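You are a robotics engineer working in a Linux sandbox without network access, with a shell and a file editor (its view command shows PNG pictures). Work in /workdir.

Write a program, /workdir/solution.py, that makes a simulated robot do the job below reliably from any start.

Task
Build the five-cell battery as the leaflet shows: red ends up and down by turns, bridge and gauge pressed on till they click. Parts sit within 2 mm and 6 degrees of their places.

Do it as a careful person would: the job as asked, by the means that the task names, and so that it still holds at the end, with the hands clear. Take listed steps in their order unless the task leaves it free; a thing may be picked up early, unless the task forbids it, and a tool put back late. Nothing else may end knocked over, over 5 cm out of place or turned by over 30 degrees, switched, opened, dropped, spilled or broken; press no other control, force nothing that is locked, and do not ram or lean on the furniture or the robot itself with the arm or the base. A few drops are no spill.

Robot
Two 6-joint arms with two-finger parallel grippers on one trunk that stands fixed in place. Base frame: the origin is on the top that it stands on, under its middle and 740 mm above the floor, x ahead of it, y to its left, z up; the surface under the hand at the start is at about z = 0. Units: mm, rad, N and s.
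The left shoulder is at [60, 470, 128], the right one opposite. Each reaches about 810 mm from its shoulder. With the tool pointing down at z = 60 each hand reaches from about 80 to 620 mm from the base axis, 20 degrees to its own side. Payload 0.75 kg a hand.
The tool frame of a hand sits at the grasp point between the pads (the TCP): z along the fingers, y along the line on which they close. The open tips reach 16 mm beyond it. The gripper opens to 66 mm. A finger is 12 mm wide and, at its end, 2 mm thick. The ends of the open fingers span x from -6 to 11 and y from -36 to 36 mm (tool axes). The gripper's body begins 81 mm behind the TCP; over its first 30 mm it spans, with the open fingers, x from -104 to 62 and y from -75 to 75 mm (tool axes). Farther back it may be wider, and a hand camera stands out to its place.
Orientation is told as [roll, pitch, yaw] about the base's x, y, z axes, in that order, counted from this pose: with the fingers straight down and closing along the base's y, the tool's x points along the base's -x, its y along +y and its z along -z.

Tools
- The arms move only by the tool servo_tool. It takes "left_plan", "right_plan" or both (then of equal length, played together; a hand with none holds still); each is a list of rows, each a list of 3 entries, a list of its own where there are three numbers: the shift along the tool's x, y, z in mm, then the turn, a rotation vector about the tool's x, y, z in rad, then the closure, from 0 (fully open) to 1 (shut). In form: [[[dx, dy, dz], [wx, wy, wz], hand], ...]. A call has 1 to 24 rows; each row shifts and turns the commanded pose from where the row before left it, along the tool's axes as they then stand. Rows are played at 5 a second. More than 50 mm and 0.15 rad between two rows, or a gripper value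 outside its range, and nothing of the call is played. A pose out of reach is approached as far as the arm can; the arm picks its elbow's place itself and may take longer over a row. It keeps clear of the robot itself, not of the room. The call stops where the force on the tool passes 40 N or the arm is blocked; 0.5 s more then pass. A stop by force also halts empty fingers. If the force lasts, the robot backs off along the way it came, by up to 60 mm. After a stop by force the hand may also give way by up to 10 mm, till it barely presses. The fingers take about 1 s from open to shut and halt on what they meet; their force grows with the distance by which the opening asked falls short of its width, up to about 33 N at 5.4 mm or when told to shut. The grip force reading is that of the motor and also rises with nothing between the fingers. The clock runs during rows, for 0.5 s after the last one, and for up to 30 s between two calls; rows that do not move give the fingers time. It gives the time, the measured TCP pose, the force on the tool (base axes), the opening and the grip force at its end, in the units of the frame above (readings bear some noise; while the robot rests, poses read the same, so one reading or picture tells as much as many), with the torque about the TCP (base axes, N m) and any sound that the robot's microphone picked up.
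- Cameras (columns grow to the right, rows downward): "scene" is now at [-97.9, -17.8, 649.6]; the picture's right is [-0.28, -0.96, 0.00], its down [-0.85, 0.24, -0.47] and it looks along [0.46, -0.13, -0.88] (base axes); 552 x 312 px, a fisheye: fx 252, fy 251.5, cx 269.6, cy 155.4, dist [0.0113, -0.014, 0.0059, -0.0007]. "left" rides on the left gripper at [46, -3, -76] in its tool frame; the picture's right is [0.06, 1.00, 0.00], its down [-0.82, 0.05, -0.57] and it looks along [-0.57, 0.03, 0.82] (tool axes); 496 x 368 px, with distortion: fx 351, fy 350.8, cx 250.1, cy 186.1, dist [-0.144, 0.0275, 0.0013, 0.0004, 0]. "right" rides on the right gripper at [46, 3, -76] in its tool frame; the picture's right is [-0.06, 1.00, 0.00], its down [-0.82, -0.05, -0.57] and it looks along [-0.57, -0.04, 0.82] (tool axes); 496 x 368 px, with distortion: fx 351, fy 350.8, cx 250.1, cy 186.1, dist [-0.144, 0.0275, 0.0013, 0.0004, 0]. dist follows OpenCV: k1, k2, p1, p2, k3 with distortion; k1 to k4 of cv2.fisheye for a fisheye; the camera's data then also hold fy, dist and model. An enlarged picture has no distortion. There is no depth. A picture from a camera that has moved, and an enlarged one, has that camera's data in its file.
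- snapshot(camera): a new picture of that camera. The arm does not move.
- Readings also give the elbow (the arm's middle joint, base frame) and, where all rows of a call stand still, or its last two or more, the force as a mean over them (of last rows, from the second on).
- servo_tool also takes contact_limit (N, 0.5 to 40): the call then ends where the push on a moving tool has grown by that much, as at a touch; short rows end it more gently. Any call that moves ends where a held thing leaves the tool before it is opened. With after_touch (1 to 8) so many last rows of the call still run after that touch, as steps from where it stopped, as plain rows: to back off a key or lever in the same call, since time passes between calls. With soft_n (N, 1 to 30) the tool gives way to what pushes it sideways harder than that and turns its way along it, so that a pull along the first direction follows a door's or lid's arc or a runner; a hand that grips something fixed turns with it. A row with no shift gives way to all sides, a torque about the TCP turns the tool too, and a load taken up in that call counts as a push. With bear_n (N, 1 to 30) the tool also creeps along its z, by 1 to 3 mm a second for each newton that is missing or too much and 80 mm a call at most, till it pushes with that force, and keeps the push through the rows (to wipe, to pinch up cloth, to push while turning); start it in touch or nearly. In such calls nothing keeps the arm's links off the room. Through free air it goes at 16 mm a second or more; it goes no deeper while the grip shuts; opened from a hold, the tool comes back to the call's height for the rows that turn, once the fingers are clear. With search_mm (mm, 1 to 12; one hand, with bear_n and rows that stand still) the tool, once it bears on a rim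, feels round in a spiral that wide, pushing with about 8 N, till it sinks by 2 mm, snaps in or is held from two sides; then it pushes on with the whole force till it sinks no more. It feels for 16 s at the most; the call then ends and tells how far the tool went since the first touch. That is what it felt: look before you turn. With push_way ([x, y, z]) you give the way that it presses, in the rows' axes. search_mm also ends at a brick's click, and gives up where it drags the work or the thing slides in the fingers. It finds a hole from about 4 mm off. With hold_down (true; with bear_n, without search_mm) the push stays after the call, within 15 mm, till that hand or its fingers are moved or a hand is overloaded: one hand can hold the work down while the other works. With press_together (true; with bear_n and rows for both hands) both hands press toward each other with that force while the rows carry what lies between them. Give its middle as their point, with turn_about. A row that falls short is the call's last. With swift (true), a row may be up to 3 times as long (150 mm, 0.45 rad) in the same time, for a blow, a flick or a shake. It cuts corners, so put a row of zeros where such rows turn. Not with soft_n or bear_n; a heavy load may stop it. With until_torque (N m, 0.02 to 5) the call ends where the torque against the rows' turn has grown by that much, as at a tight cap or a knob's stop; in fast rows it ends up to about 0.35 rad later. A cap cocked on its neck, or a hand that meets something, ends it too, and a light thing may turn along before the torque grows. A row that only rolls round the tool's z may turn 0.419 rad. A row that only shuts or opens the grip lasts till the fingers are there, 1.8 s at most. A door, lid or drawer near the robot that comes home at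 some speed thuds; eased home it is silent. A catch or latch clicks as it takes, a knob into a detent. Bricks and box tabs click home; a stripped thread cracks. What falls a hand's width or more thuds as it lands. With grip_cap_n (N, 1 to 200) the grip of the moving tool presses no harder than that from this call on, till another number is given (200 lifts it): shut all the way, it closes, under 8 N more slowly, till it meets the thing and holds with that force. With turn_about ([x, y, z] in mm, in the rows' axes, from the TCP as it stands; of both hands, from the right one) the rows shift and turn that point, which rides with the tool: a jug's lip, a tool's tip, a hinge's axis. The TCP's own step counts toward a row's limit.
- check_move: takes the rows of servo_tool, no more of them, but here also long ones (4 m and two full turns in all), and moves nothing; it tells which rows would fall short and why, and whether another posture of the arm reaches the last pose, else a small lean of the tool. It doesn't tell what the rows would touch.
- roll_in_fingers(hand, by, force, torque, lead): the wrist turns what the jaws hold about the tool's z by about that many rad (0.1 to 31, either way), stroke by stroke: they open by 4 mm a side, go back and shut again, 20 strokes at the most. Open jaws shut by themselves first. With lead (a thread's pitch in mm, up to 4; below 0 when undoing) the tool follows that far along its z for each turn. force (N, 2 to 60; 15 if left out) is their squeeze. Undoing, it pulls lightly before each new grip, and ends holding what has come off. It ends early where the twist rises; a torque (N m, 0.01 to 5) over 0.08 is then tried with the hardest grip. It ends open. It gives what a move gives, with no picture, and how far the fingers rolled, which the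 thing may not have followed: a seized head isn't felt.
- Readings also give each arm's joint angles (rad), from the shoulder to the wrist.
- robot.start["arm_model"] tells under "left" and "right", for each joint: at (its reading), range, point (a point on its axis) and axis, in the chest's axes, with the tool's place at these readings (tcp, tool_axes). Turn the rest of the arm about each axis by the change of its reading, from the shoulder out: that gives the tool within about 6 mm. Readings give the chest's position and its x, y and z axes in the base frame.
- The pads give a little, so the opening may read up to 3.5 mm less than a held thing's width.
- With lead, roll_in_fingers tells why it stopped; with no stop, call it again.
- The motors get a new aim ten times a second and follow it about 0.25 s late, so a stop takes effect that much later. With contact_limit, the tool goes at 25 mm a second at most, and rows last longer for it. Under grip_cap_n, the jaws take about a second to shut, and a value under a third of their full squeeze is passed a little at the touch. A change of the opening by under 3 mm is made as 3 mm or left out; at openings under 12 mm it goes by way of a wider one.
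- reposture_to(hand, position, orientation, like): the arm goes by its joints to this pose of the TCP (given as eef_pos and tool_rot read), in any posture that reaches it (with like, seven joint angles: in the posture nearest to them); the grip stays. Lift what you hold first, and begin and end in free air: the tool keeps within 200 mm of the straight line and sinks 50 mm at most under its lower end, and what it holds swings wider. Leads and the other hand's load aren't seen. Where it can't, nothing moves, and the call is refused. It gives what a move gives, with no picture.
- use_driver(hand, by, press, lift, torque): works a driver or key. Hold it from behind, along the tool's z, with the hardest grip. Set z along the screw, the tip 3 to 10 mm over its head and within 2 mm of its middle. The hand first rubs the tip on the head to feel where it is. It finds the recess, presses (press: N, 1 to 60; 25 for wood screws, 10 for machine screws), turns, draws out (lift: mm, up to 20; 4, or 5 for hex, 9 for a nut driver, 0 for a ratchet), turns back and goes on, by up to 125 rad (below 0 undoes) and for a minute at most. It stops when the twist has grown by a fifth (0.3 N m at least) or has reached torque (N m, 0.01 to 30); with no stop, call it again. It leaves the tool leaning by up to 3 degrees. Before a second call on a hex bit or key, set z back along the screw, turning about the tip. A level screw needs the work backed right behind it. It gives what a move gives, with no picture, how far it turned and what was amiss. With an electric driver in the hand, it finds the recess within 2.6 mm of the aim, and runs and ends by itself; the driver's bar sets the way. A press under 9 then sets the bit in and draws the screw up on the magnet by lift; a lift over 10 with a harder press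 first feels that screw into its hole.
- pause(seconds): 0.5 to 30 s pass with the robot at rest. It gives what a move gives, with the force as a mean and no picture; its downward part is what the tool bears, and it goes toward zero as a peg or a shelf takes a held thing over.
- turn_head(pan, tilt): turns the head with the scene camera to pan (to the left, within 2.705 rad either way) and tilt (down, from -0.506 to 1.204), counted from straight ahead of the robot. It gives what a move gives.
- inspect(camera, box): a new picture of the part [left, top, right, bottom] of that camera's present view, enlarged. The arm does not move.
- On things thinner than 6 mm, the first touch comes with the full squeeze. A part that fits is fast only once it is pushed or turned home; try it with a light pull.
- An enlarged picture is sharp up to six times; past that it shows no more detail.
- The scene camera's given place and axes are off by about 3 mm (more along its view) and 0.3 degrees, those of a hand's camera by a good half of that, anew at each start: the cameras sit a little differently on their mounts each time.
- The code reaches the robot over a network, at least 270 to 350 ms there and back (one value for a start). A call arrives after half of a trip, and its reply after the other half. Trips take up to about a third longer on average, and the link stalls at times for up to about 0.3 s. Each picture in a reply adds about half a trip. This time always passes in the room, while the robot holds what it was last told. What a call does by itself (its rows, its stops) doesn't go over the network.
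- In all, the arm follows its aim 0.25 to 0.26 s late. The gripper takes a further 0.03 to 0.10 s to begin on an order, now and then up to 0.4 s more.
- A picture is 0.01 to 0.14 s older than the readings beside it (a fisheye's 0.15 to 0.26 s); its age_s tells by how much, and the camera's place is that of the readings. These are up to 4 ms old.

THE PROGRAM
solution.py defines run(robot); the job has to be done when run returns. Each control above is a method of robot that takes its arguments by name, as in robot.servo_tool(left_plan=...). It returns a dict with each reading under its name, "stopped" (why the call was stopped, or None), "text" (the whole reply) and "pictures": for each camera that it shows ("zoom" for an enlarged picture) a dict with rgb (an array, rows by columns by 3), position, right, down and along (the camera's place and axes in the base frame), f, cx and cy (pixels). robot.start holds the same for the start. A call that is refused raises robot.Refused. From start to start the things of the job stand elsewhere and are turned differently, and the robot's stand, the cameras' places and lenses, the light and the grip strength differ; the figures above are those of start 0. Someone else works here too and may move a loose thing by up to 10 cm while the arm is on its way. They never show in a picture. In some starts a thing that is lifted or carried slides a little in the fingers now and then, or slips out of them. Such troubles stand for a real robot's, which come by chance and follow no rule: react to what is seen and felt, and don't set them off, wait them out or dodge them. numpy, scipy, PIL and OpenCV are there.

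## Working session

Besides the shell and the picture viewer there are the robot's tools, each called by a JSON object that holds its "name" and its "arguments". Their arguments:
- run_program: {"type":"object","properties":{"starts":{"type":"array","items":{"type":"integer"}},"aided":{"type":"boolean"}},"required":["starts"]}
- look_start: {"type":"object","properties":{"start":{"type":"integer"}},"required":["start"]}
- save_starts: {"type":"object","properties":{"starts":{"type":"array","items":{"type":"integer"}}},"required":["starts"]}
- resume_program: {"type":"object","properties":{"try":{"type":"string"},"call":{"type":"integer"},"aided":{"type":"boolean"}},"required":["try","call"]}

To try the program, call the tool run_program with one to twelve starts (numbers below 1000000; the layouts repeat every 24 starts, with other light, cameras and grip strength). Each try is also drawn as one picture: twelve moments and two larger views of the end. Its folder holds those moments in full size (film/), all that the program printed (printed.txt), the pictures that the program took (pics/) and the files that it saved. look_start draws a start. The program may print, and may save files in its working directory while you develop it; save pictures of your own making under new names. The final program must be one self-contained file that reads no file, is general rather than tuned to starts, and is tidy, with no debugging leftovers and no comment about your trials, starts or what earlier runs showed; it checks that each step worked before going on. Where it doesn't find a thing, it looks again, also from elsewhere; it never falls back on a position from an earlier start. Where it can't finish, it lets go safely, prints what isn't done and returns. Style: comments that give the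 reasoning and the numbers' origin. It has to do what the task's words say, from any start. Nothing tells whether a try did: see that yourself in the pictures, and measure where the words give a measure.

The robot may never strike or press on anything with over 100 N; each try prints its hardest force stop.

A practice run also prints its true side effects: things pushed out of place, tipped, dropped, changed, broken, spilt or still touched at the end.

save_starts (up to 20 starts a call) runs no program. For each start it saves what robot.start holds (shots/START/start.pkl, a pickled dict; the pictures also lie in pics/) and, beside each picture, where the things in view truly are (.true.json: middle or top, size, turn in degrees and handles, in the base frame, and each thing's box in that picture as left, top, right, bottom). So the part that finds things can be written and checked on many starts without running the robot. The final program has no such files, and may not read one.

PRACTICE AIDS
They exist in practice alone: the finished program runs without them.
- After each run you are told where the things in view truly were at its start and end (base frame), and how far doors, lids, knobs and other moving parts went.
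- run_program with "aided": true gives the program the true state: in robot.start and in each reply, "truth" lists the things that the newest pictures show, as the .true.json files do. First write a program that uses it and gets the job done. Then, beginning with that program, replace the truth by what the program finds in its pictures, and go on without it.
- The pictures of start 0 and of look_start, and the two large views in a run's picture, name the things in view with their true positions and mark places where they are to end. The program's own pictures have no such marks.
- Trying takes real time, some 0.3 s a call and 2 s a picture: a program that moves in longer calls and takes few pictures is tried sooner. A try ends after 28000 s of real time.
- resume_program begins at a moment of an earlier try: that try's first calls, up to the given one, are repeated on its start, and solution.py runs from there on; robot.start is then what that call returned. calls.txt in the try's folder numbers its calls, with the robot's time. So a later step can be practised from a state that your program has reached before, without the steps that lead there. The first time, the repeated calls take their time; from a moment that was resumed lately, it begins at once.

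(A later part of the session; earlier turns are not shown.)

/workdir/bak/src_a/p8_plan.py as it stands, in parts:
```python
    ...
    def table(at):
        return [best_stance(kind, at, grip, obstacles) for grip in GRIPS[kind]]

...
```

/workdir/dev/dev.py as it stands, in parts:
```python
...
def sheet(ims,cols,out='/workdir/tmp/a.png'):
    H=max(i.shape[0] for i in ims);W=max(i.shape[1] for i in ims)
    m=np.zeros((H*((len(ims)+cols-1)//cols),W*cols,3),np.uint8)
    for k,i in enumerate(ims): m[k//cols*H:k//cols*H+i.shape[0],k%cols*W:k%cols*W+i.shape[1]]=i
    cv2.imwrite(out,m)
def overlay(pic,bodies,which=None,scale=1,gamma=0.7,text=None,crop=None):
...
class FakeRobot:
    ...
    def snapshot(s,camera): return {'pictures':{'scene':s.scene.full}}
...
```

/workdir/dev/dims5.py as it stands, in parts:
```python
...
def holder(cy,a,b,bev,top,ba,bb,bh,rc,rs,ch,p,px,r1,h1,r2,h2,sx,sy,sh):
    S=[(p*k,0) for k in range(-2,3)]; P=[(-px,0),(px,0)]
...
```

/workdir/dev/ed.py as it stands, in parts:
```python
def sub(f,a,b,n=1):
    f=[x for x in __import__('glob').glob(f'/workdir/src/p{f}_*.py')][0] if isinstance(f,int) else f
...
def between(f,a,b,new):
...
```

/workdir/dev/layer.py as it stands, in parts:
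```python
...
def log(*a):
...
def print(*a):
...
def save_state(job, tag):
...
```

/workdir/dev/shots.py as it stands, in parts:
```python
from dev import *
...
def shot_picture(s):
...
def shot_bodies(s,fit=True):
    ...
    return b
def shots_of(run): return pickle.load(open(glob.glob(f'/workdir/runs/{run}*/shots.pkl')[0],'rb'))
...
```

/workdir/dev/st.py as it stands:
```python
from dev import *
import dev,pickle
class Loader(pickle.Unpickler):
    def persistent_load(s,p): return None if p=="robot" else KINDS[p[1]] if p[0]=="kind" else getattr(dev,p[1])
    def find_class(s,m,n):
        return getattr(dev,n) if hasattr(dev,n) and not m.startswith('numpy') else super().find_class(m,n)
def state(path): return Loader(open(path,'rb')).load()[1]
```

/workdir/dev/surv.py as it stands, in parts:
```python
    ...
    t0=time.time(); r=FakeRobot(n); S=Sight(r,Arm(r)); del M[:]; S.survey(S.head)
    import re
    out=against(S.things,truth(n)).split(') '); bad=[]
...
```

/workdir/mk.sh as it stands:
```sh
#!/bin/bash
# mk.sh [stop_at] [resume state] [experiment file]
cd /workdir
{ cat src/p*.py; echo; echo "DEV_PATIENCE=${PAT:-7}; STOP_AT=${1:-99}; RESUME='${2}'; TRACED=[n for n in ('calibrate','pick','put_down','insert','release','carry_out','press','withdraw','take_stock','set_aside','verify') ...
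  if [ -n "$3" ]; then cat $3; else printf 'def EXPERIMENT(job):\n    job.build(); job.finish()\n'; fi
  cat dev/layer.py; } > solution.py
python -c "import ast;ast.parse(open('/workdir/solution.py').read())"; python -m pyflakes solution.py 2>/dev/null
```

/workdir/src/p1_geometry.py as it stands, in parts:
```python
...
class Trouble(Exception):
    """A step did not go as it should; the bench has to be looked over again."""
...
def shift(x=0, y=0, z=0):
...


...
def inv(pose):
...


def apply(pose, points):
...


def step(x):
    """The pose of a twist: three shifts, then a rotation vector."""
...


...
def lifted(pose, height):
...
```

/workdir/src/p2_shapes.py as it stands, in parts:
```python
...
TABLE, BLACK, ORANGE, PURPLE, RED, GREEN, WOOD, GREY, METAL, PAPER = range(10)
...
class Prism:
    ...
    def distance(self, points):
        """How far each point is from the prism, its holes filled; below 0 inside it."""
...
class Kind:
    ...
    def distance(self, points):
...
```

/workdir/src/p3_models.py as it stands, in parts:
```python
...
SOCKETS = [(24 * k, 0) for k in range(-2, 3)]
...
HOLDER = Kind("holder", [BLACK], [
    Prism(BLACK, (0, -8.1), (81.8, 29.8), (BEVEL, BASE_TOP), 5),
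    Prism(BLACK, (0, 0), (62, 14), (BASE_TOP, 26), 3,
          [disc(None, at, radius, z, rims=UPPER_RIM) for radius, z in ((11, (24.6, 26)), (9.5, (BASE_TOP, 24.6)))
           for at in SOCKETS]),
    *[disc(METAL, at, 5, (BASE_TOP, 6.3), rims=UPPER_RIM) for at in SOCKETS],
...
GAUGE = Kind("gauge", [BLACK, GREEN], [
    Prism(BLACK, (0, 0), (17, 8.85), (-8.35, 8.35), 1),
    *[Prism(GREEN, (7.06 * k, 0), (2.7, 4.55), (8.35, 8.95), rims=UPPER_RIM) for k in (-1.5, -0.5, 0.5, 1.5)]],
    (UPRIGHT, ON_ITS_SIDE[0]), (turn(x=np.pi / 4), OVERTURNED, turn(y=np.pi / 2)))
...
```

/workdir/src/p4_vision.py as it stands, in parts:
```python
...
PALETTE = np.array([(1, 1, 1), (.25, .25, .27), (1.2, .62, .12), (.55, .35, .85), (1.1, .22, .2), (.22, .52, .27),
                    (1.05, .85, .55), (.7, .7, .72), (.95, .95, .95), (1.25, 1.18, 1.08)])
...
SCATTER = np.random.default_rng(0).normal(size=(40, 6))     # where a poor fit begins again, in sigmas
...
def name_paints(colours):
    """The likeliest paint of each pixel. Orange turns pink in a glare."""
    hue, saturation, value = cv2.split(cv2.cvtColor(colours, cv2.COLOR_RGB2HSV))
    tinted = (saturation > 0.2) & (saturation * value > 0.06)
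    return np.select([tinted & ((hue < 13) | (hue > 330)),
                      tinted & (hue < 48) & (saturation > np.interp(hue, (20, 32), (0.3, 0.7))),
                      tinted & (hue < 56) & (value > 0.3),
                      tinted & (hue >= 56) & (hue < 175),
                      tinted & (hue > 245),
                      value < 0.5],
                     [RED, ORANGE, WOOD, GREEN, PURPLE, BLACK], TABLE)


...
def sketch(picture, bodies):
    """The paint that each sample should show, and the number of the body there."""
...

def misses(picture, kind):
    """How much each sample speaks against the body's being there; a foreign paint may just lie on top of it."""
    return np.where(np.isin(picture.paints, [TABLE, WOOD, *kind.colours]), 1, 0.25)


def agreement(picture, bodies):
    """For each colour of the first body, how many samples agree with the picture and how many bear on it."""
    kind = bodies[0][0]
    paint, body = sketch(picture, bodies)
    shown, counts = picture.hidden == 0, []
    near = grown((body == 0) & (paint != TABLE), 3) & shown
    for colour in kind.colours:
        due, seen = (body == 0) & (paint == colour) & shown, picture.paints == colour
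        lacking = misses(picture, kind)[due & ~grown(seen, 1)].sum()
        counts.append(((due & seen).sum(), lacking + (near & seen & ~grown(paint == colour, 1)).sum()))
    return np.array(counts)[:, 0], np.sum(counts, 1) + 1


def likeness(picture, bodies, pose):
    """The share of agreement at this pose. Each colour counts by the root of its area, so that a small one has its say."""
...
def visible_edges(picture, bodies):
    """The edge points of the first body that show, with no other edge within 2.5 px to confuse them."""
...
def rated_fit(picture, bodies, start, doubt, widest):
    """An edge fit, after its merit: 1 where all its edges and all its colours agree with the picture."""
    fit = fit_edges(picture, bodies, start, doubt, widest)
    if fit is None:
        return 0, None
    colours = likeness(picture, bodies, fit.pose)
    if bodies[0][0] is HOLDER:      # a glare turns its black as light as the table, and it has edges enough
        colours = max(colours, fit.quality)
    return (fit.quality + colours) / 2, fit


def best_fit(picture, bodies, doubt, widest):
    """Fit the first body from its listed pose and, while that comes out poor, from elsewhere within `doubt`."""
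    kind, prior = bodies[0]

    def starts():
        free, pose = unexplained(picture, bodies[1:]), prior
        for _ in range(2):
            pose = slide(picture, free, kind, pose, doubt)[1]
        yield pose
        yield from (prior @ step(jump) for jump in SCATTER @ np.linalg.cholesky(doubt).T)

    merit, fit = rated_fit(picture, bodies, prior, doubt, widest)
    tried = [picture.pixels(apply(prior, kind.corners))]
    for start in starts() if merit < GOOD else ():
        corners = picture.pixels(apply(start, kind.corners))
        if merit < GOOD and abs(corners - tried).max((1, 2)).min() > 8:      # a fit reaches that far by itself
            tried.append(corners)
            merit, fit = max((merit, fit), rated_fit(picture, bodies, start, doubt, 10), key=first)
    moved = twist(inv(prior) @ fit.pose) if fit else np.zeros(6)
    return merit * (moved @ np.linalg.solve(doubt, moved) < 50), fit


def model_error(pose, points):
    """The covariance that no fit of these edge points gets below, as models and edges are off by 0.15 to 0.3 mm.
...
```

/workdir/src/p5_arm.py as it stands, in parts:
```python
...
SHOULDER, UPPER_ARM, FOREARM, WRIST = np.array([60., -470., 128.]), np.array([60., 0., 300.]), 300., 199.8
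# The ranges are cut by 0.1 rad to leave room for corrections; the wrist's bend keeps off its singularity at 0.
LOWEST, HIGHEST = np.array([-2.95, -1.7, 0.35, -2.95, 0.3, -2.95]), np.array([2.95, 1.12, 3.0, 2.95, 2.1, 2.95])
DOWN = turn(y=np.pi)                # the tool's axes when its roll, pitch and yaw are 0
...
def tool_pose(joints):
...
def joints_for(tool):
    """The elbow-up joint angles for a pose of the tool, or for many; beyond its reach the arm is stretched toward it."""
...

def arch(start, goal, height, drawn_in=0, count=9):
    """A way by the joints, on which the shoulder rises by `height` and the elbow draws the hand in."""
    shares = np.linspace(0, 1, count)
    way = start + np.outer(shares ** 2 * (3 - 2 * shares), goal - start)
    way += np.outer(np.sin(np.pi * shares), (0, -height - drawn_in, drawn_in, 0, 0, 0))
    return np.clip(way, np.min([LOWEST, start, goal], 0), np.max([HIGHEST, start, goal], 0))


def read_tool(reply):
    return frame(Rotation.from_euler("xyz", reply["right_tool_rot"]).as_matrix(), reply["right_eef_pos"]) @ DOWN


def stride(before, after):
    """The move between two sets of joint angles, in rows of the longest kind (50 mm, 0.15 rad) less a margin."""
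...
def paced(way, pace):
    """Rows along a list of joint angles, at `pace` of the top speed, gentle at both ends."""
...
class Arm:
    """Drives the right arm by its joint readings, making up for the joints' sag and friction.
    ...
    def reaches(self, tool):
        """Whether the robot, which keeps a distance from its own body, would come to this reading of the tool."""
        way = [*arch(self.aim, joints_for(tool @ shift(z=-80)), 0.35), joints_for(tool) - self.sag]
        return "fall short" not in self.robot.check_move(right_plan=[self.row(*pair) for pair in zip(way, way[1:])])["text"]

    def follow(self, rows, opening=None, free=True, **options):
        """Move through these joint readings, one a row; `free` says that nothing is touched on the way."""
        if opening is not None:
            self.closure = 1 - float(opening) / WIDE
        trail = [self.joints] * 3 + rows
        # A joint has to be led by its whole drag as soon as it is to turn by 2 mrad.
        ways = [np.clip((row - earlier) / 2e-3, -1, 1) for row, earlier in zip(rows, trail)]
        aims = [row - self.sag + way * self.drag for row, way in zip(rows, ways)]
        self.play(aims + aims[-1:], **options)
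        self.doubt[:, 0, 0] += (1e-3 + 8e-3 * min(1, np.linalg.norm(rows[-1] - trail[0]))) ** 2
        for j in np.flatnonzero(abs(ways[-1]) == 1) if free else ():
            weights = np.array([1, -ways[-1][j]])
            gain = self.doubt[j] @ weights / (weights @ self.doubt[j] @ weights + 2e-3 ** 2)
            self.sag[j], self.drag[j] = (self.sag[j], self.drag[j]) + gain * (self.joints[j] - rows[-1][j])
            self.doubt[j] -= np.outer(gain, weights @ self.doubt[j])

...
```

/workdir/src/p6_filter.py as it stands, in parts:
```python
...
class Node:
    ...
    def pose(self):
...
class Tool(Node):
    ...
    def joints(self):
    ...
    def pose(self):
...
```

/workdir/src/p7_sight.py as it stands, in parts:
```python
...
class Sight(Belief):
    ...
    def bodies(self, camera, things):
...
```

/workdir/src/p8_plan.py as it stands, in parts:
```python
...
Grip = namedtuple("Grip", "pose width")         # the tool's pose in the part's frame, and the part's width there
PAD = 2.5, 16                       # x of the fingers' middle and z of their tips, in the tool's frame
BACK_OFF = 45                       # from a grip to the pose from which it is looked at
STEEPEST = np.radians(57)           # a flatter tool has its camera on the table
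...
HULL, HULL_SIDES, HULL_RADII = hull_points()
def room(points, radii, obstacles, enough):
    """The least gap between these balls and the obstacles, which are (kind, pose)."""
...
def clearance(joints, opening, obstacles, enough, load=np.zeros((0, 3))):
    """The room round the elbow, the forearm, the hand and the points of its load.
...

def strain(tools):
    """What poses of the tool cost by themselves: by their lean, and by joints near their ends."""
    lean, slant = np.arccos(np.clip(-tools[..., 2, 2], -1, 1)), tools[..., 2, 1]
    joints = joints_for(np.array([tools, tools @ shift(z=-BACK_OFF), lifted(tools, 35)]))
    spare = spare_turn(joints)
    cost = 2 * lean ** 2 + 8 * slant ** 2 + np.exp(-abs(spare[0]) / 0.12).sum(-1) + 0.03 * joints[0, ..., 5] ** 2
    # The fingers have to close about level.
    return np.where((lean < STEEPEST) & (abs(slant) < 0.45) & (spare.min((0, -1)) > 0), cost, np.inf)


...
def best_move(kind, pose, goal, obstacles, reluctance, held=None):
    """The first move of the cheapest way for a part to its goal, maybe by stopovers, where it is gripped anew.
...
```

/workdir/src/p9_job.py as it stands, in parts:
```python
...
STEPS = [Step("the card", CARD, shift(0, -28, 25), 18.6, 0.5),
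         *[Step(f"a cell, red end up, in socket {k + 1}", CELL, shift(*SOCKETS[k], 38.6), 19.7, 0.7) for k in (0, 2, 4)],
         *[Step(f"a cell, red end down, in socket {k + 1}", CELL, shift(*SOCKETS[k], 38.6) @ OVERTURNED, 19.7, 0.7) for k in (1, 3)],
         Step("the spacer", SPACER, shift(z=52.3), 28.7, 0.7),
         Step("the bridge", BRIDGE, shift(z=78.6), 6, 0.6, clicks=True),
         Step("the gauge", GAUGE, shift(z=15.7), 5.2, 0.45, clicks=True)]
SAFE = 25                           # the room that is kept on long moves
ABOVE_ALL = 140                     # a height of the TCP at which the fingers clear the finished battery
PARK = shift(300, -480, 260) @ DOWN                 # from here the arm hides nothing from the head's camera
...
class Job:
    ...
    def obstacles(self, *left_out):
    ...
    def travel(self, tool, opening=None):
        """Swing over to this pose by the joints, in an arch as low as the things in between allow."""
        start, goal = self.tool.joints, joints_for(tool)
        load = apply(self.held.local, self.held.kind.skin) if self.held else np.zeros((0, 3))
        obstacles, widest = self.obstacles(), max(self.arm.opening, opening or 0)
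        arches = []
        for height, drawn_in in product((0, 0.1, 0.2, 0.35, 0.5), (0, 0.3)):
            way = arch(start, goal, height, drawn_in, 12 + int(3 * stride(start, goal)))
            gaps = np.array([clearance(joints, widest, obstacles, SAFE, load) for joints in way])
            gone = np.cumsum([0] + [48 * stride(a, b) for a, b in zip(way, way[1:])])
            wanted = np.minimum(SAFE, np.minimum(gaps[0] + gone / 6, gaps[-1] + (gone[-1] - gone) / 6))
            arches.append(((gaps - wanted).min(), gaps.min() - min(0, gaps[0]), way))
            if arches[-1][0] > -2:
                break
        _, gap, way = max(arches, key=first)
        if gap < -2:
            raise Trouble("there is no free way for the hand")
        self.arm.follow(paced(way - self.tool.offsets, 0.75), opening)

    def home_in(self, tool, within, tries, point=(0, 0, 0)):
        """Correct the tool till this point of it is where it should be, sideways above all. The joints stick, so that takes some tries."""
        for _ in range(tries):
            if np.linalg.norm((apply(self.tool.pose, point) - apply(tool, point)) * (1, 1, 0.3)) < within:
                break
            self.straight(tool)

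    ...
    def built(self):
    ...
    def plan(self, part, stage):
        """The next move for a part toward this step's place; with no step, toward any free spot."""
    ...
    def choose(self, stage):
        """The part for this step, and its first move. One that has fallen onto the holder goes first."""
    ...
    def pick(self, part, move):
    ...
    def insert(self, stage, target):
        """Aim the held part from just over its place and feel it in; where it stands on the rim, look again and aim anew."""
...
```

```bash
cd /workdir && cat > tmp/e_hold.py <<'E'
def EXPERIMENT(job):
    def truth():
        r=job.arm.robot.snapshot(camera="scene")
        t=[x for x in r["truth"] if x["name"]=="cell holder"]
        obs=[(t.kind,t.pose) for t in [job.holder]+job.built()]
        T=job.tool.pose; P=apply(T,HULL+job.arm.opening*HULL_SIDES)
        g=np.array([k.distance(apply(inv(p),P))-HULL_RADII for k,p in obs]); a,b=np.unravel_index(g.argmin(),g.shape)
        L=apply(job.held.pose,job.held.kind.skin)
        log("TRUTH",[(x["centre"],x["yaw"]) for x in t], "gap", g.min(), obs[a][0].name, HULL[b].round(), "load", room(L,np.zeros(len(L)),obs,99), "tcp", T[:3,3].round(), job.tool.joints)
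    job.pick(*job.choose(STEPS[3]))
    follow=Arm.follow
    def f(self,rows,opening=None,**o):
        for k in range(0,len(rows),2):
            log("PLAN",tool_pose(rows[k:k+2][-1]+job.tool.offsets)[:3,3].round())
            follow(self,rows[k:k+2],opening,free=False); truth()
        raise SystemExit
    Arm.follow=f
    job.insert(STEPS[3],job.plan(job.held,STEPS[3]).target)
E
./mk.sh 99 /workdir/runs/026_start32/state_c153.pkl tmp/e_hold.py
```

```text
(no output)
```

{"name": "resume_program", "arguments": {"try": "026_start32", "call": 153, "aided": true}}

```text
start 32: the program ran to its end; ended at 252 s after 34 calls; force stops 0; side effects: pack cell is still touched; picture: runs/028_start32/film.png
truly, at the start (base frame, mm): cell holder middle [306.0, -229.0, 39.0], turned -178.0 degrees; green protection card middle [218.0, -429.0, 25.0], turned -90.0 degrees; purple lithium cell middle [261.0, -37.0, 39.0], turned -94.0 degrees; purple lithium cell middle [264.0, 13.0, 39.0], turned -94.0 degrees; purple lithium cell middle [315.0, -66.0, 39.0], turned -94.0 degrees; purple lithium cell middle [318.0, -16.0, 39.0], turned -94.0 degrees; purple lithium cell middle [286.0, -113.0, 15.0], turned 174.0 degrees; orange cell spacer middle [280.0, -468.0, 11.0], turned -90.0 degrees; orange contact bridge middle [337.0, -413.0, 18.0], turned 89.0 degrees; charge gauge module middle [221.0, -519.0, 15.0], turned -90.0 degrees; blue workshop t-shirt middle [328.0, 258.0, 44.0], its own corners (two of the hem, then the upper outer ends) [[422.0, 266.0, 4.0], [318.0, 238.0, 2.0], [408.0, 386.0, 12.0], [397.0, 198.0, 1.0]], the middle of its top edge [217.0, 290.0, 4.0], 12% lying open; lamp test box middle [485.0, 685.0, 48.0], turned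 -90.0 degrees; pack parts board middle [285.0, -468.0, 10.0], turned -90.0 degrees; yellow test lead middle [305.0, 689.0, 3.0]; blue test lead middle [230.0, 689.0, 3.0]; yellow banana plug middle [325.0, 790.0, 6.0], turned -1.0 degrees
truly, at the end (base frame, mm): cell holder middle [307.0, -233.0, 39.0], turned -176.0 degrees; green protection card middle [305.0, -210.0, 25.0], turned -176.0 degrees; purple lithium cell middle [307.0, -241.0, 39.0], turned -105.0 degrees; purple lithium cell middle [264.0, 13.0, 39.0], turned -94.0 degrees; purple lithium cell middle [355.0, -237.0, 39.0], turned -150.0 degrees; purple lithium cell middle [318.0, -16.0, 39.0], turned -94.0 degrees; purple lithium cell middle [260.0, -246.0, 81.0], turned -171.0 degrees; orange cell spacer middle [279.0, -468.0, 11.0], turned -90.0 degrees; orange contact bridge middle [337.0, -413.0, 18.0], turned 88.0 degrees; cell rack board middle [289.0, -39.0, 11.0], turned -94.0 degrees; pack parts board middle [284.0, -467.0, 10.0], turned -90.0 degrees; blue workshop t-shirt middle [328.0, 258.0, 44.0], its own corners (two of the hem, then the upper outer ends) [[422.0, 266.0, 4.0], [318.0, 238.0, 2.0], [408.0, 386.0, 12.0], [397.0, 198.0, 1.0]], the middle of its top edge [217.0, 290.0, 4.0], 12% lying open; lamp test box middle [485.0, 685.0, 48.0], turned -90.0 degrees; battery leaflet middle [547.0, -165.0, 133.0], turned -95.0 degrees; yellow test lead middle [305.0, 689.0, 3.0]; blue test lead middle [230.0, 689.0, 3.0]
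```

```bash
cd /workdir && grep -E "TRUTH|DO" runs/028_start32/log.txt | cut -c1-200 | head -30
```

```text
0s c153 DO pick cell@[ 281. -110.   18.] up[-0.16 -0.98  0.1 ] cost 8.5 skew 0 w18 at [-0. -3. 18.] dir [-0.  -0.8 -0.6]
226s c163 DO insert a cell, red end up, in socket 5 @[ 256. -238.   39.] up[-0.  0.  1.]
230s c165 TRUTH [([306.0, -231.0, 39.0], -178.0)] gap 42.25 holder [ 62.  11. -68.] load 83.21 tcp [ 271. -132.  110.] [ 0.85 -0.09  2.28  0.86  0.43 -1.42]
232s c167 TRUTH [([306.0, -231.0, 39.0], -178.0)] gap 66.31 holder [ 62.  11. -68.] load 97.59 tcp [ 240. -140.  138.] [ 0.92 -0.23  2.31  0.67  0.49 -1.38]
234s c169 TRUTH [([306.0, -231.0, 39.0], -178.0)] gap 83.08 holder [ 62.  11. -68.] load 89.03 tcp [ 216. -154.  146.] [ 0.98 -0.32  2.32  0.46  0.56 -1.34]
236s c171 TRUTH [([306.0, -231.0, 39.0], -178.0)] gap 78.58 holder [15. 11. -4.] load 75.33 tcp [ 198. -173.  142.] [ 1.05 -0.37  2.35  0.24  0.62 -1.29]
238s c173 TRUTH [([306.0, -231.0, 39.0], -178.0)] gap 64.71 holder [ 9.  4. 13.] load 61.21 tcp [ 193. -194.  137.] [ 1.11 -0.41  2.38  0.03  0.68 -1.25]
240s c175 TRUTH [([306.0, -231.0, 39.0], -178.0)] gap 50.34 holder [ 8.  2. 16.] load 50.95 tcp [ 193. -214.  133.] [ 1.18 -0.45  2.4  -0.18  0.76 -1.2 ]
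242s c177 TRUTH [([306.0, -231.0, 39.0], -178.0)] gap 36.82 holder [ 8.  2. 16.] load 33.02 tcp [ 203. -231.  126.] [ 1.24 -0.44  2.42 -0.39  0.83 -1.16]
244s c179 TRUTH [([306.0, -231.0, 39.0], -178.0)] gap 33.91 holder [-3.  2. 16.] load 15.64 tcp [ 213. -244.  126.] [ 1.3  -0.42  2.44 -0.6   0.89 -1.11]
246s c181 TRUTH [([307.0, -235.0, 40.0], -176.0)] gap 37.16 holder [-3.  0. 16.] load -1.12 tcp [ 225. -249.  129.] [ 1.36 -0.39  2.46 -0.79  0.96 -1.08]
247s c183 TRUTH [([307.0, -233.0, 39.0], -176.0)] gap 42.59 holder [-3.  0. 16.] load -1.04 tcp [ 237. -248.  130.] [ 1.42 -0.33  2.48 -0.98  1.01 -1.03]
249s c185 TRUTH [([307.0, -233.0, 39.0], -176.0)] gap 31.00 holder [-6. -1.  6.] load 9.51 tcp [ 244. -243.  115.] [ 1.45 -0.21  2.5  -1.11  1.06 -1.02]
251s c187 TRUTH [([307.0, -233.0, 39.0], -176.0)] gap 22.87 holder [-8. -1.  3.] load 8.03 tcp [ 244. -243.  107.] [ 1.46 -0.18  2.5  -1.12  1.05 -1.01]
```

```bash
cd /workdir && cat > tmp/e_hold.py <<'E'
def EXPERIMENT(job):
    job.pick(*job.choose(STEPS[3]))
    save_state(job,"held")
E
./mk.sh 99 /workdir/runs/026_start32/state_c153.pkl tmp/e_hold.py
```

```text
(no output)
```

{"name": "resume_program", "arguments": {"try": "026_start32", "call": 153}}

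```text
start 32: the program ran to its end; ended at 225 s after 9 calls; force stops 0; side effects: pack cell is still touched; picture: runs/029_start32/film.png
truly, at the start (base frame, mm): cell holder middle [306.0, -229.0, 39.0], turned -178.0 degrees; green protection card middle [218.0, -429.0, 25.0], turned -90.0 degrees; purple lithium cell middle [261.0, -37.0, 39.0], turned -94.0 degrees; purple lithium cell middle [264.0, 13.0, 39.0], turned -94.0 degrees; purple lithium cell middle [315.0, -66.0, 39.0], turned -94.0 degrees; purple lithium cell middle [318.0, -16.0, 39.0], turned -94.0 degrees; purple lithium cell middle [286.0, -113.0, 15.0], turned 174.0 degrees; orange cell spacer middle [280.0, -468.0, 11.0], turned -90.0 degrees; orange contact bridge middle [337.0, -413.0, 18.0], turned 89.0 degrees; charge gauge module middle [221.0, -519.0, 15.0], turned -90.0 degrees; blue workshop t-shirt middle [328.0, 258.0, 44.0], its own corners (two of the hem, then the upper outer ends) [[422.0, 266.0, 4.0], [318.0, 238.0, 2.0], [408.0, 386.0, 12.0], [397.0, 198.0, 1.0]], the middle of its top edge [217.0, 290.0, 4.0], 12% lying open; lamp test box middle [485.0, 685.0, 48.0], turned -90.0 degrees; pack parts board middle [285.0, -468.0, 10.0], turned -90.0 degrees; yellow test lead middle [305.0, 689.0, 3.0]; blue test lead middle [230.0, 689.0, 3.0]; yellow banana plug middle [325.0, 790.0, 6.0], turned -1.0 degrees
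truly, at the end (base frame, mm): cell holder middle [306.0, -231.0, 39.0], turned -178.0 degrees; purple lithium cell middle [264.0, 13.0, 39.0], turned -94.0 degrees; purple lithium cell middle [318.0, -16.0, 39.0], turned -94.0 degrees; purple lithium cell middle [285.0, -112.0, 51.0], turned 175.0 degrees; orange cell spacer middle [279.0, -468.0, 11.0], turned -90.0 degrees; orange contact bridge middle [337.0, -413.0, 18.0], turned 88.0 degrees; charge gauge module middle [220.0, -517.0, 15.0], turned -90.0 degrees; cell rack board middle [288.0, -39.0, 11.0], turned -94.0 degrees; battery leaflet middle [547.0, -165.0, 133.0], turned -95.0 degrees; blue workshop t-shirt middle [328.0, 258.0, 44.0], its own corners (two of the hem, then the upper outer ends) [[422.0, 266.0, 4.0], [318.0, 238.0, 2.0], [408.0, 386.0, 12.0], [397.0, 198.0, 1.0]], the middle of its top edge [217.0, 290.0, 4.0], 12% lying open; lamp test box middle [485.0, 685.0, 48.0], turned -90.0 degrees; yellow test lead middle [305.0, 689.0, 3.0]; pack parts board middle [284.0, -467.0, 10.0], turned -90.0 degrees; blue test lead middle [230.0, 689.0, 3.0]; yellow banana plug middle [325.0, 790.0, 6.0], turned -1.0 degrees; yellow banana plug middle [285.0, 790.0, 6.0], turned -2.0 degrees
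```

```bash
cd /workdir && cat > tmp/nfw.py <<'E'
import sys; sys.path.insert(0,'/workdir/dev')
from st import *
j=state('/workdir/runs/029_start32/state_held.pkl')
part=j.held
m=best_move(part.kind,part.pose,j.holder.pose@STEPS[3].seat,j.obstacles(part),lambda t:0,Grip(inv(part.local),18))
tool=lifted(m.target,19.7+28)@inv(part.local)
start,goal=j.tool.joints,joints_for(tool)
print(start,goal)
load=apply(part.local,part.kind.skin)
for h,d in product((0,.1,.2,.35,.5),(0,.3,-.2)):
    way=arch(start,goal,h,d,12+int(3*stride(start,goal)))
    g=np.array([clearance(q,17,j.obstacles(),25,load) for q in way]); k=g.argmin()
    gone = np.cumsum([0] + [48 * stride(a, b) for a, b in zip(way, way[1:])])
    wanted = np.minimum(SAFE, np.minimum(g[0] + gone / 6, g[-1] + (gone[-1] - gone) / 6))
    k=(g-wanted).argmin()
    who=min(j.obstacles(),key=lambda o:clearance(way[k],17,[o],25,load))
    print(h,d,(g-wanted).min().round(1),g.min().round(1),k,len(g),who[0].name,tool_pose(way[k])[:3,3].round(), g.round().astype(int)[::2])
E
python tmp/nfw.py
```

```text
[ 0.83  0.03  2.28  0.94  0.42 -1.46] [ 1.46 -0.19  2.49 -1.14  1.05 -1.01]
0 0 -44.3 -19.3 30 56 leaflet [ 192. -234.   34.] [ 17  18  17  13   9   4  -1  -1   1   3   0  -7 -12 -16 -19 -19 -18 -14  -9  -4  -3  -3  -4  -3   1   5   9  11]
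0 0.3 -48.1 -23.1 30 56 leaflet [ 158. -318.   30.] [ 17  11   4   7  13   9   5   1  12  10   2  -6 -13 -18 -22 -23 -22 -19 -14  -6   2  12  22  25  24  17  12  11]
0 -0.2 -57.0 -32.0 29 56 leaflet [ 213. -175.   20.] [ 17  15  15  17  10   3  -5  -7  -4  -7 -14 -21 -26 -30 -32 -32 -29 -24 -17  -9  -2   3   3   6  11  11  12  12]
0.1 0 -29.9 -4.9 41 56 holder [ 228. -250.   89.] [17 20 20 19 18 18 18 20 22 25 25 25 20 15 11  9  9  5 -1 -4 -3 -5 -4 -1  3  7 10 11]
0.1 0.3 -29.2 -4.2 31 56 leaflet [ 165. -314.   49.] [17 13 11 15 22 23 20 18 19 25 25 18 10  4 -1 -4 -4 -2 -1  1  5 11 17 25 24 17 12 11]
0.1 -0.2 -22.4 2.6 30 56 leaflet [ 217. -171.   55.] [17 17 20 23 25 25 23 19 15 16 17 15 11  7  4  3  3  6 10 12 14 13 15 15 14 15 13 12]
0.2 0 -27.6 -3.3 39 56 holder [ 223. -247.  102.] [17 22 25 25 25 25 25 25 25 25 25 25 25 25 25 18 12  8  5  0 -2 -1 -1 -2  3  7 10 11]
0.2 0.3 -49.4 -24.4 33 56 wall [ 176. -314.   70.] [ 17  15  17  24  25  25  25  25  25  23  12   3  -6 -13 -18 -22 -24 -24 -23 -19 -14  -7   2  12  23  16  12  11]
0.2 -0.2 -2.6 11.0 45 56 holder [ 243. -214.  116.] [17 20 25 25 25 25 25 25 25 25 25 25 25 25 25 25 25 25 25 25 25 25 23 20 18 16 14 12]
0.35 0 -25.6 -0.6 42 56 holder [ 231. -247.  135.] [17 25 25 25 25 25 25 25 25 25 25 25 25 23 18 14 12 10 11 12  4 -1  1  2  5  8 10 11]
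0.35 0.3 -81.4 -56.4 33 56 wall [ 178. -308.   97.] [ 17  20  25  25  25  25  25  23   9  -5 -17 -28 -37 -45 -51 -54 -56 -56 -54 -49 -42 -33 -21  -7   8  14  11  11]
0.35 -0.2 0.0 11.0 0 56 cell [ 277. -135.   64.] [17 24 25 25 25 25 25 25 25 25 25 25 25 25 25 25 25 25 25 25 25 25 25 25 22 19 15 12]
0.5 0 -49.4 -24.4 33 56 wall [ 204. -234.  168.] [ 17  25  25  25  25  25  25  25  25  23  12   3  -6 -13 -18 -22 -24 -24 -23 -19 -14  -7   2  12  16  12  11  11]
0.5 0.3 -109.6 -84.6 32 56 wall [ 175. -302.  125.] [ 17  24  25  25  25  25  19   1 -16 -31 -44 -56 -66 -73 -79 -83 -85 -84 -81 -76 -67 -56 -43 -26  -7  14  11  11]
0.5 -0.2 -2.7 11.0 35 56 wall [ 226. -190.  182.] [17 25 25 25 25 25 25 25 25 25 25 25 25 25 25 25 24 23 22 23 25 25 25 25 25 22 16 12]
```

```bash
cd /workdir/dev && cat ed.py && python - <<'E'
from ed import *
sub(5,'''# The ranges are cut by 0.1 rad to leave room for corrections; the wrist's bend keeps off its singularity at 0.
LOWEST, HIGHEST = np.array([-2.95, -1.7, 0.35,''','''# The ranges are cut by 0.1 rad to leave room for corrections. The elbow and the wrist's bend keep
# off their singularities, at 0.2 and 0 rad, near which the arm does not follow its aim.
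LOWEST, HIGHEST = np.array([-2.95, -1.7, 0.7,''')
between(5,'def arch(','def read_tool','''def arch(start, goal, bulge, count=9):
    """A way from one set of joint angles to another, from whose middle the joints swerve by `bulge`."""
    shares = np.linspace(0, 1, count)
    way = start + np.outer(shares ** 2 * (3 - 2 * shares), goal - start) + np.outer(np.sin(np.pi * shares), bulge)
    return np.clip(way, np.min([LOWEST, start, goal], 0), np.max([HIGHEST, start, goal], 0))


''')
sub(5,'arch(self.aim, joints_for(tool @ shift(z=-80)), 0.35)','arch(self.aim, joints_for(tool @ shift(z=-80)), (0, -0.35, 0, 0, 0, 0))')
sub(5,'''            self.sag[j], self.drag[j] = (self.sag[j], self.drag[j]) + gain * (self.joints[j] - rows[-1][j])
''','''            miss = np.clip(self.joints[j] - rows[-1][j], -0.03, 0.03)       # more than that is no sag
            self.sag[j], self.drag[j] = (self.sag[j], self.drag[j]) + gain * miss
''')
sub(8,'''def strain(tools):''','''# Swerves for a long move: the shoulder lifts the hand and the elbow draws it in or out; failing these, all joints help.
BULGES = [*[(0, -up - inward, inward, 0, 0, 0) for up in (0, 0.1, 0.2, 0.35, 0.5) for inward in (0, -0.2, 0.3)],
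          *np.random.default_rng(0).normal((0, -0.2, 0, 0, 0, 0), 0.25, (60, 6))]


def free_way(start, goal, opening, obstacles, load):
    """The first arch that has the safe room, or else the one that lacks the least share of it.

    Toward the ends, where things are near anyway, the room may narrow by 1 mm for every 6 mm of the way.
    """
    best = np.inf, None
    for bulge in BULGES:
        way = arch(start, goal, bulge, 12 + int(3 * stride(start, goal) + 20 * np.linalg.norm(bulge)))
        gaps = np.array([clearance(joints, opening, obstacles, SAFE, load) for joints in way])
        gone = np.cumsum([0] + [48 * stride(a, b) for a, b in zip(way, way[1:])])
        wanted = np.minimum(SAFE, np.minimum(gaps[0] + gone / 6, gaps[-1] + (gone[-1] - gone) / 6))
        best = min(best, (((wanted - gaps - 2) / np.maximum(wanted, 3)).max(), way), key=first)
        if best[0] < 0.1:
            break
    if best[0] > 0.85:
        raise Trouble("there is no free way for the hand")
    return best[1]


def strain(tools):''')
sub(8,'''BACK_OFF = 45 ''','''SAFE = 25                           # the room that is kept on long moves
BACK_OFF = 45 ''')
sub(9,'''SAFE = 25                           # the room that is kept on long moves
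''','')
between(9,'        start, goal = self.tool.joints, joints_for(tool)','    def home_in','''        load = apply(self.held.local, self.held.kind.skin) if self.held else np.zeros((0, 3))
        way = free_way(self.tool.joints, joints_for(tool), max(self.arm.opening, opening or 0), self.obstacles(), load)
        self.arm.follow(paced(way - self.tool.offsets, 0.75), opening)

''')
sub(4,'''                      value < 0.5],
                     [RED, ORANGE, WOOD, GREEN, PURPLE, BLACK], TABLE)''','''                      value < 0.5,
                      value < 0.7],
                     [RED, ORANGE, WOOD, GREEN, PURPLE, BLACK, GREY], TABLE)''')
between(4,'def misses(','def agreement','''def misses(picture, kind):
    """How much each sample speaks against the body's being there.

    A foreign paint may just lie on top of it, and grey may be its black in a glare.
    """
    against = [TABLE, WOOD, *kind.colours] + [GREY] * (BLACK not in kind.colours)
    return np.where(np.isin(picture.paints, against), 1, 0.25)


''')
sub(4,'''        yield from (prior @ step(jump) for jump in SCATTER @ np.linalg.cholesky(doubt).T)
''','''        yield from (prior @ step(jump) for jump in SCATTER @ np.linalg.cholesky(doubt).T)
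        if kind is HOLDER and fit and doubt[0, 0] > 10 ** 2:        # one socket may have been taken for another
            yield from [fit.pose @ shift(*socket) for socket in SOCKETS]
''')
E
cat > ../tmp/regress.py <<'E'
import sys; sys.path.insert(0,'/workdir/dev')
from shots import *
for run in sys.argv[1:]:
    S=shots_of(run); out=[]
    for i,s in enumerate(S):
        if s['fit'] is None or s['m']>=0.8 and s['v'] : continue
        if s['bodies'][0][0] not in ('gauge','holder','card'): continue
        p=shot_picture(s); b=shot_bodies(s,False)
        pts=visible_edges(p,b).points
        m,fit=best_fit(p,b,s['S']+model_error(b[0][1],pts),10)
        if abs(m-s['m'])>.03: out.append(f"#{i} {s['cam']} {b[0][0].name} {s['v']} {s['m']:.2f}->{m:.2f}")
    print(run,out)
E
time python ../tmp/regress.py 026_start25 026_start26 026_start29
```

```text
def sub(f,a,b,n=1):
    f=[x for x in __import__('glob').glob(f'/workdir/src/p{f}_*.py')][0] if isinstance(f,int) else f
    s=open(f).read(); assert s.count(a)>=1,(f,a); assert n==0 or s.count(a)==n,(f,a,s.count(a)); open(f,'w').write(s.replace(a,b))
def between(f,a,b,new):
    f=[x for x in __import__('glob').glob(f'/workdir/src/p{f}_*.py')][0] if isinstance(f,int) else f
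    s=open(f).read(); i=s.index(a); j=s.index(b,i) if b else len(s); open(f,'w').write(s[:i]+new+s[j:])
026_start25 ['#14 hand holder True 0.75->0.94', '#16 hand holder False 0.75->0.56', '#47 head card True 0.77->0.73', '#207 head gauge True 0.79->0.68']
026_start26 ['#186 hand gauge False 0.52->0.59', '#207 hand gauge True 0.73->0.77']
026_start29 ['#11 head card True 0.77->0.73', '#22 head card True 0.77->0.74', '#171 hand gauge False 0.20->0.02', '#182 hand gauge True 0.75->0.86', '#190 hand gauge True 0.64->0.69', '#196 hand gauge True 0.73->0.80', '#202 hand gauge True 0.68->0.74']
real	0m19.533s
user	0m19.277s
sys	0m0.161s
```

```bash
cd /workdir/dev && cat > ../tmp/pv.py <<'E'
import sys; sys.path.insert(0,'/workdir/dev')
from shots import *
ims=[]
for run,i in [('026_start26',186),('026_start26',207),('026_start29',190),('026_start29',202),('026_start25',207),('026_start25',47)]:
    s=shots_of(run)[i]; p=shot_picture(s); b=shot_bodies(s)
    hits,total=agreement(p,b); paint,body=sketch(p,b)
    v=p.soft[::p.pitch,::p.pitch].max(2); own=(body==0)&(paint==BLACK)&(p.hidden==0)
    print(run,i,hits,total,np.percentile(v[own],[10,50,90]),'table',np.median(v[(body<0)&(p.hidden==0)]))
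    im=(np.clip(PALETTE[p.paints]*200,0,255)).astype(np.uint8)[:,:,::-1]; im=cv2.resize(im,(330,245),interpolation=cv2.INTER_NEAREST)
    ims+=[cv2.resize(overlay(p,b,[0]),(330,245)),im]
sheet(ims,4)
E
python ../tmp/pv.py
```

```text
026_start26 186 [206.   0.] [867.25   1.  ] [0.54 0.61 0.66] table 1.488159
026_start26 207 [ 53. 308.] [329. 309.] [0.36 0.63 0.75] table 1.4824898
026_start29 190 [ 54. 175.] [214.5 336. ] [0.47 0.64 0.76] table 1.2808483
026_start29 202 [ 24. 175.] [161.5 176. ] [0.41 0.58 0.82] table 1.1697458
026_start25 207 [14. 46.] [39.5 47. ] [0.24 0.25 0.42] table 1.0576777
026_start25 47 [157.   6.] [158.  48.] [0.18 0.23 0.43] table 1.0778697
```

View /workdir/tmp/a.png

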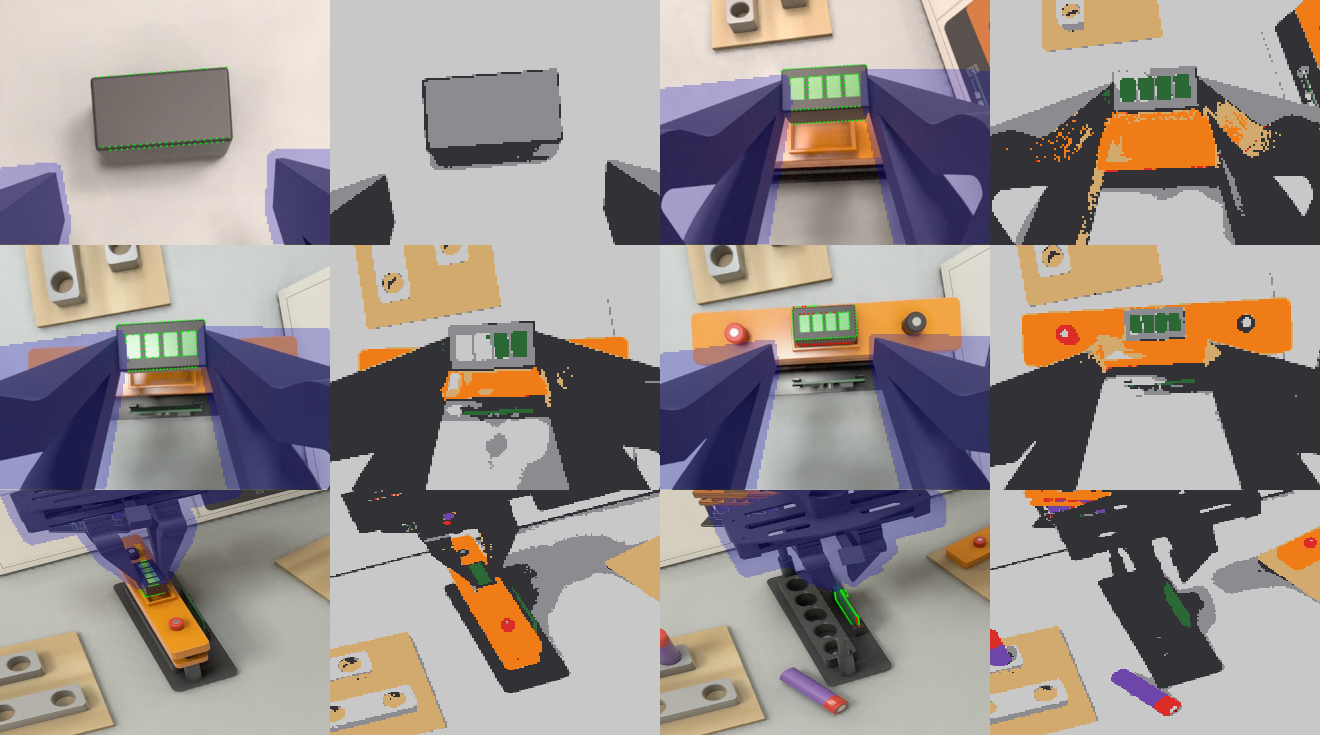

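```bash
cd /workdir/dev && python - <<'E'
from ed import *
sub(4,'''                      value < 0.5,
                      value < 0.7],
                     [RED, ORANGE, WOOD, GREEN, PURPLE, BLACK, GREY], TABLE)''','''                      value < 0.5],
                     [RED, ORANGE, WOOD, GREEN, PURPLE, BLACK], TABLE)''')
between(4,'def misses(','def agreement','''def misses(picture, kind):
    """How much each sample speaks against the body's being there; a foreign paint may just lie on top of it."""
    return np.where(np.isin(picture.paints, [TABLE, WOOD, *kind.colours]), 1, 0.25)


''')
between(4,'    colours = likeness(picture, bodies, fit.pose)\n    if bodies[0][0] is HOLDER','def best_fit','''    # A glare turns black as light as the table. The holder has edges enough to go by; the gauge, if nearly all are met.
    at_least = {HOLDER: fit.quality, GAUGE: 2 * fit.quality - 1.1}.get(bodies[0][0], 0)
    return (fit.quality + max(likeness(picture, bodies, fit.pose), at_least)) / 2, fit


''')
E
python ../tmp/regress.py 026_start25 026_start26 026_start29; ls ../shots; (python surv.py 0 1 2 3 4 5 6 7 8 9 10 11 > ../tmp/s1.txt &  python surv.py 12 13 14 15 16 17 18 19 20 21 22 23 > ../tmp/s2.txt; wait); cat ../tmp/s1.txt ../tmp/s2.txt | cut -c1-200
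```

```text
026_start25 ['#11 head card True 0.77->0.73', '#14 hand holder True 0.75->0.94', '#16 hand holder False 0.75->0.54', '#47 head card True 0.77->0.73', '#207 head gauge True 0.79->0.68']
026_start26 ['#186 hand gauge False 0.52->0.88', '#207 hand gauge True 0.73->0.91', '#213 hand gauge True 0.74->0.71']
026_start29 ['#11 head card True 0.77->0.73', '#22 head card True 0.77->0.74', '#171 hand gauge False 0.20->0.02', '#182 hand gauge True 0.75->0.83', '#190 hand gauge True 0.64->0.88', '#196 hand gauge True 0.73->0.92', '#202 hand gauge True 0.68->0.80']
0
1
10
11
12
13
14
15
16
17
18
19
2
20
21
22
23
3
4
5
6
7
8
9
0 28s [] part0.84 rack0.78 rack0.77 rack0.78 hold0.85 cell0.69 cell0.67 card0.71
1 26s [] leaf0.74 part0.80 part0.44 part0.47 part0.44 rack0.84 cell0.71 cell0.69
2 26s [] leaf0.78 leaf0.58 leaf0.79 part0.78 part0.41 rack0.80 cell0.68 cell0.70 card0.82
3 33s [] leaf0.65 leaf0.58 part0.72 part0.47 rack0.65 rack0.64 rack0.65 rack0.65 rack0.65 hold0.81 cell0.84 cell0.70 cell0.70 card0.83
4 25s [] leaf0.75 leaf0.56 rack0.81 cell0.70 card0.84
5 25s ['cell(-5,4,-0 y0 t-11'] leaf0.84 rack0.73 rack0.73 cell0.83 cell0.69
6 26s ['cell(2,3,2 y13 t-3'] leaf0.77 leaf0.51 leaf0.83 part0.84 rack0.80 rack0.80 cell0.71 cell0.80 card0.84
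7 27s [] leaf0.79 leaf0.49 part0.74 part0.41 rack0.75 rack0.74 hold0.81 cell0.70 cell0.66 gaug0.83
8 29s [] leaf0.76 leaf0.83 part0.84 rack0.83 cell0.79 cell0.68 cell0.82 cell0.67 card0.83 gaug0.53
9 24s [] leaf0.69 rack0.82 cell0.81 cell0.68 card0.84
10 26s [] leaf0.75 leaf0.48 rack0.85 cell0.79 cell0.69 card0.84
11 30s ['cell(-2,3,-0 y-9 t-2'] rack0.79 rack0.79 rack0.79 cell0.78 cell0.84 cell0.70 cell0.80 card0.82 gaug0.84
12 33s [] leaf0.77 rack0.79 rack0.79 rack0.79 cell0.72 cell0.71 card0.82
13 35s [] leaf0.83 part0.74 rack0.74 rack0.73 cell0.70 cell0.74 card0.83
14 23s [] leaf0.79 leaf0.83 rack0.75 rack0.75 cell0.73 cell0.71 card0.84
15 24s [] leaf0.76 part0.44 cell0.69 cell0.70 card0.83 gaug0.45
16 32s [] rack0.74 rack0.73 rack0.74 rack0.73 cell0.79 cell0.83 cell0.79 cell0.70 cell0.79 card0.84
17 28s [] part0.84 rack0.84 cell0.85 cell0.68 cell0.71 cell0.66 cell0.69 cell0.68 cell0.75 cell0.85 card0.85
18 25s [] rack0.79 rack0.78 rack0.78 rack0.78 rack0.78 cell0.80 cell0.68
19 22s [] part0.78 part0.42 part0.78 rack0.81 hold0.84 cell0.79 cell0.69
20 30s ['cell(-2,-0,-0 y0 t-13'] leaf0.82 part0.76 part0.42 cell0.69 cell0.82 cell0.71 card0.83 gaug0.44
21 35s ['cell(-4,0,-0 y0 t-11'] leaf0.67 leaf0.51 leaf0.55 leaf0.84 rack0.81 cell0.71 cell0.69
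22 31s ['spac(-5,20,3 y-2 t4'] part0.82 rack0.82 cell0.84 cell0.70 cell0.82 cell0.80 cell0.80 card0.80
23 27s ['cell(-0,-3,-0 y0 t-11'] part0.81 rack0.82 cell0.84 cell0.78 cell0.70 gaug0.46 gaug0.42
```

```bash
cd /workdir/dev && (python plan.py 0 1 2 3 4 5 6 7 8 9 10 11 > ../tmp/s1.txt &  python plan.py 12 13 14 15 16 17 18 19 20 21 22 23 > ../tmp/s2.txt; wait); cat ../tmp/s1.txt ../tmp/s2.txt | cut -c1-220
```

```text
0 8s ca:0 ce:0 ce:1-15d ce:6/35d-53d ce:2/14d-15d ce:2/14d-15d sp:2 br:1 ga:2
1 24s ca:NONE ce:0 ce:1-15d ce:5/53d-37d ce:2/15d-15d ce:11>7/37d-53d>0 sp:2 br:1 ga:2
2 57s ca:NONE ce:0 ce:9/38dg1.6-53d ce:9>5/53d-37d ce:8/55d-37d ce:11/41dg1.1-53d>0 sp:2 br:1 ga:17/44ds0.2-45d>8/53d-37d
3 59s ca:NONE ce:0 ce:0 ce:5/52d-37d ce:11>7/45d-45d>0 ce:11/12d>7/45d-45d>0 sp:2 br:1 ga:15/44d-45d>7/53d-37d
4 36s ca:NONE ce:0 ce:1-15d ce:9>5/53d-37d ce:2/15d-15d ce:11>7/37d-53d>0 sp:2 br:2 ga:2
5 52s ca:NONE ce:0 ce:9>5/53d-37d ce:10/22d-20d>5/53d-37d ce:2-15d ce:14/15dg2.1>7/37d-53d>0 sp:2 br:1 ga:2
6 57s ca:NONE ce:0 ce:0 ce:4/51d-37d ce:11>7/53d-37d ce:12/15d>7/53d-37d sp:2 br:1 ga:17/45ds0.2-45d>7/53d-37d
7 10s ca:0 ce:0 ce:0 ce:2/18d-37d ce:2/14d-15d ce:2/14d-15d sp:2 br:1 ga:2
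8 6s ca:0 ce:0 ce:0 ce:6/35d-53d ce:0 ce:0 sp:2 br:2 ga:2
9 15s ca:0 ce:0 ce:0 ce:10/15d>5/53d-37d ce:2/14d-15d ce:2/15d-15d sp:2 br:1 ga:2
10 60s ca:NONE ce:0 ce:0 ce:5/43d-45d ce:11>7/45d-45d>0 ce:11>7/53d-37d sp:2 br:2 ga:18/46ds-0.4-45d>7/53d-37d
11 76s ca:NONE ce:0 ce:9>5/53d-37d ce:10/12d>5/53d-37d ce:11/16d>7/53d-37d ce:NONE sp:2 br:2 ga:14/45d-45d>7/53d-37d
12 71s ca:NONE ce:0 ce:6/39d-53d ce:9>5/53d-37d ce:10/40dg1.8-53d>0 ce:11/48dg1.4-45d>0 sp:2 br:1 ga:17/44ds0.2-45d>9/40d-50d>2
13 27s ca:NONE ce:0 ce:0 ce:7/37d-53d>0 ce:2/14d-15d ce:12/15d>7/53d-37d sp:2 br:1 ga:2
14 65s ca:NONE ce:0 ce:0 ce:7/35d-53d>0 ce:11>7/37d-53d>0 ce:12>7/37d-53d>0 sp:2 br:1 ga:14/45d-45d>7/53d-37d
15 23s ca:NONE ce:0 ce:0 ce:9>5/53d-37d ce:2/15d-15d ce:9/53dg2.2-37d sp:2 br:1 ga:2
16 21s ca:0 ce:0 ce:0 ce:10/15d>5/53d-37d ce:2/15d-15d ce:2/16d-15d sp:2 br:1 ga:12>8/53d-37d
17 29s ca:1 ce:0 ce:9>5/53d-37d ce:10/17d>5/53d-37d ce:2/14d-15d ce:2/14d-15d sp:2 br:1 ga:12>7/53d-37d
18 37s ca:NONE ce:0 ce:1/14d ce:9>5/53d-37d ce:2/15d-15d ce:11>7/45d-45d>0 sp:2 br:1 ga:2
19 27s ca:NONE ce:0 ce:0 ce:9>6/53d-37d ce:2/15d-15d ce:7/37d-53d>0 sp:2 br:1 ga:2
20 15s ca:0 ce:0 ce:1/17d ce:9>5/53d-37d ce:2/14d-15d ce:2-15d sp:2 br:1 ga:2
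21 15s ca:0 ce:0 ce:0 ce:10>5/53d-37d ce:2/14d-15d ce:2-15d sp:2 br:1 ga:2
22 14s ca:0 ce:0 ce:0 ce:9>5/53d-37d ce:2/14d-15d ce:2/14d-15d sp:2 br:2 ga:2
23 15s ca:1 ce:0 ce:0 ce:9>5/53d-37d ce:2-15d ce:2-15d sp:2 br:2/13d ga:2
```

```bash
cd /workdir/dev && ls -la ../tmp/surv0.pkl && sed -i 's|    import re$|    import re; pickle.dump([t.pose for t in S.things],open(f"/workdir/tmp/surv{n}.pkl","wb"))|' surv.py && (python surv.py 0 1 2 3 4 5 6 7 8 9 10 11 > ../tmp/s1.txt &  python surv.py 12 13 14 15 16 17 18 19 20 21 22 23 > ../tmp/s2.txt; wait); echo done
```

```text
-rw-r--r-- 1 agent agent 76134 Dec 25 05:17 ../tmp/surv0.pkl
done
```

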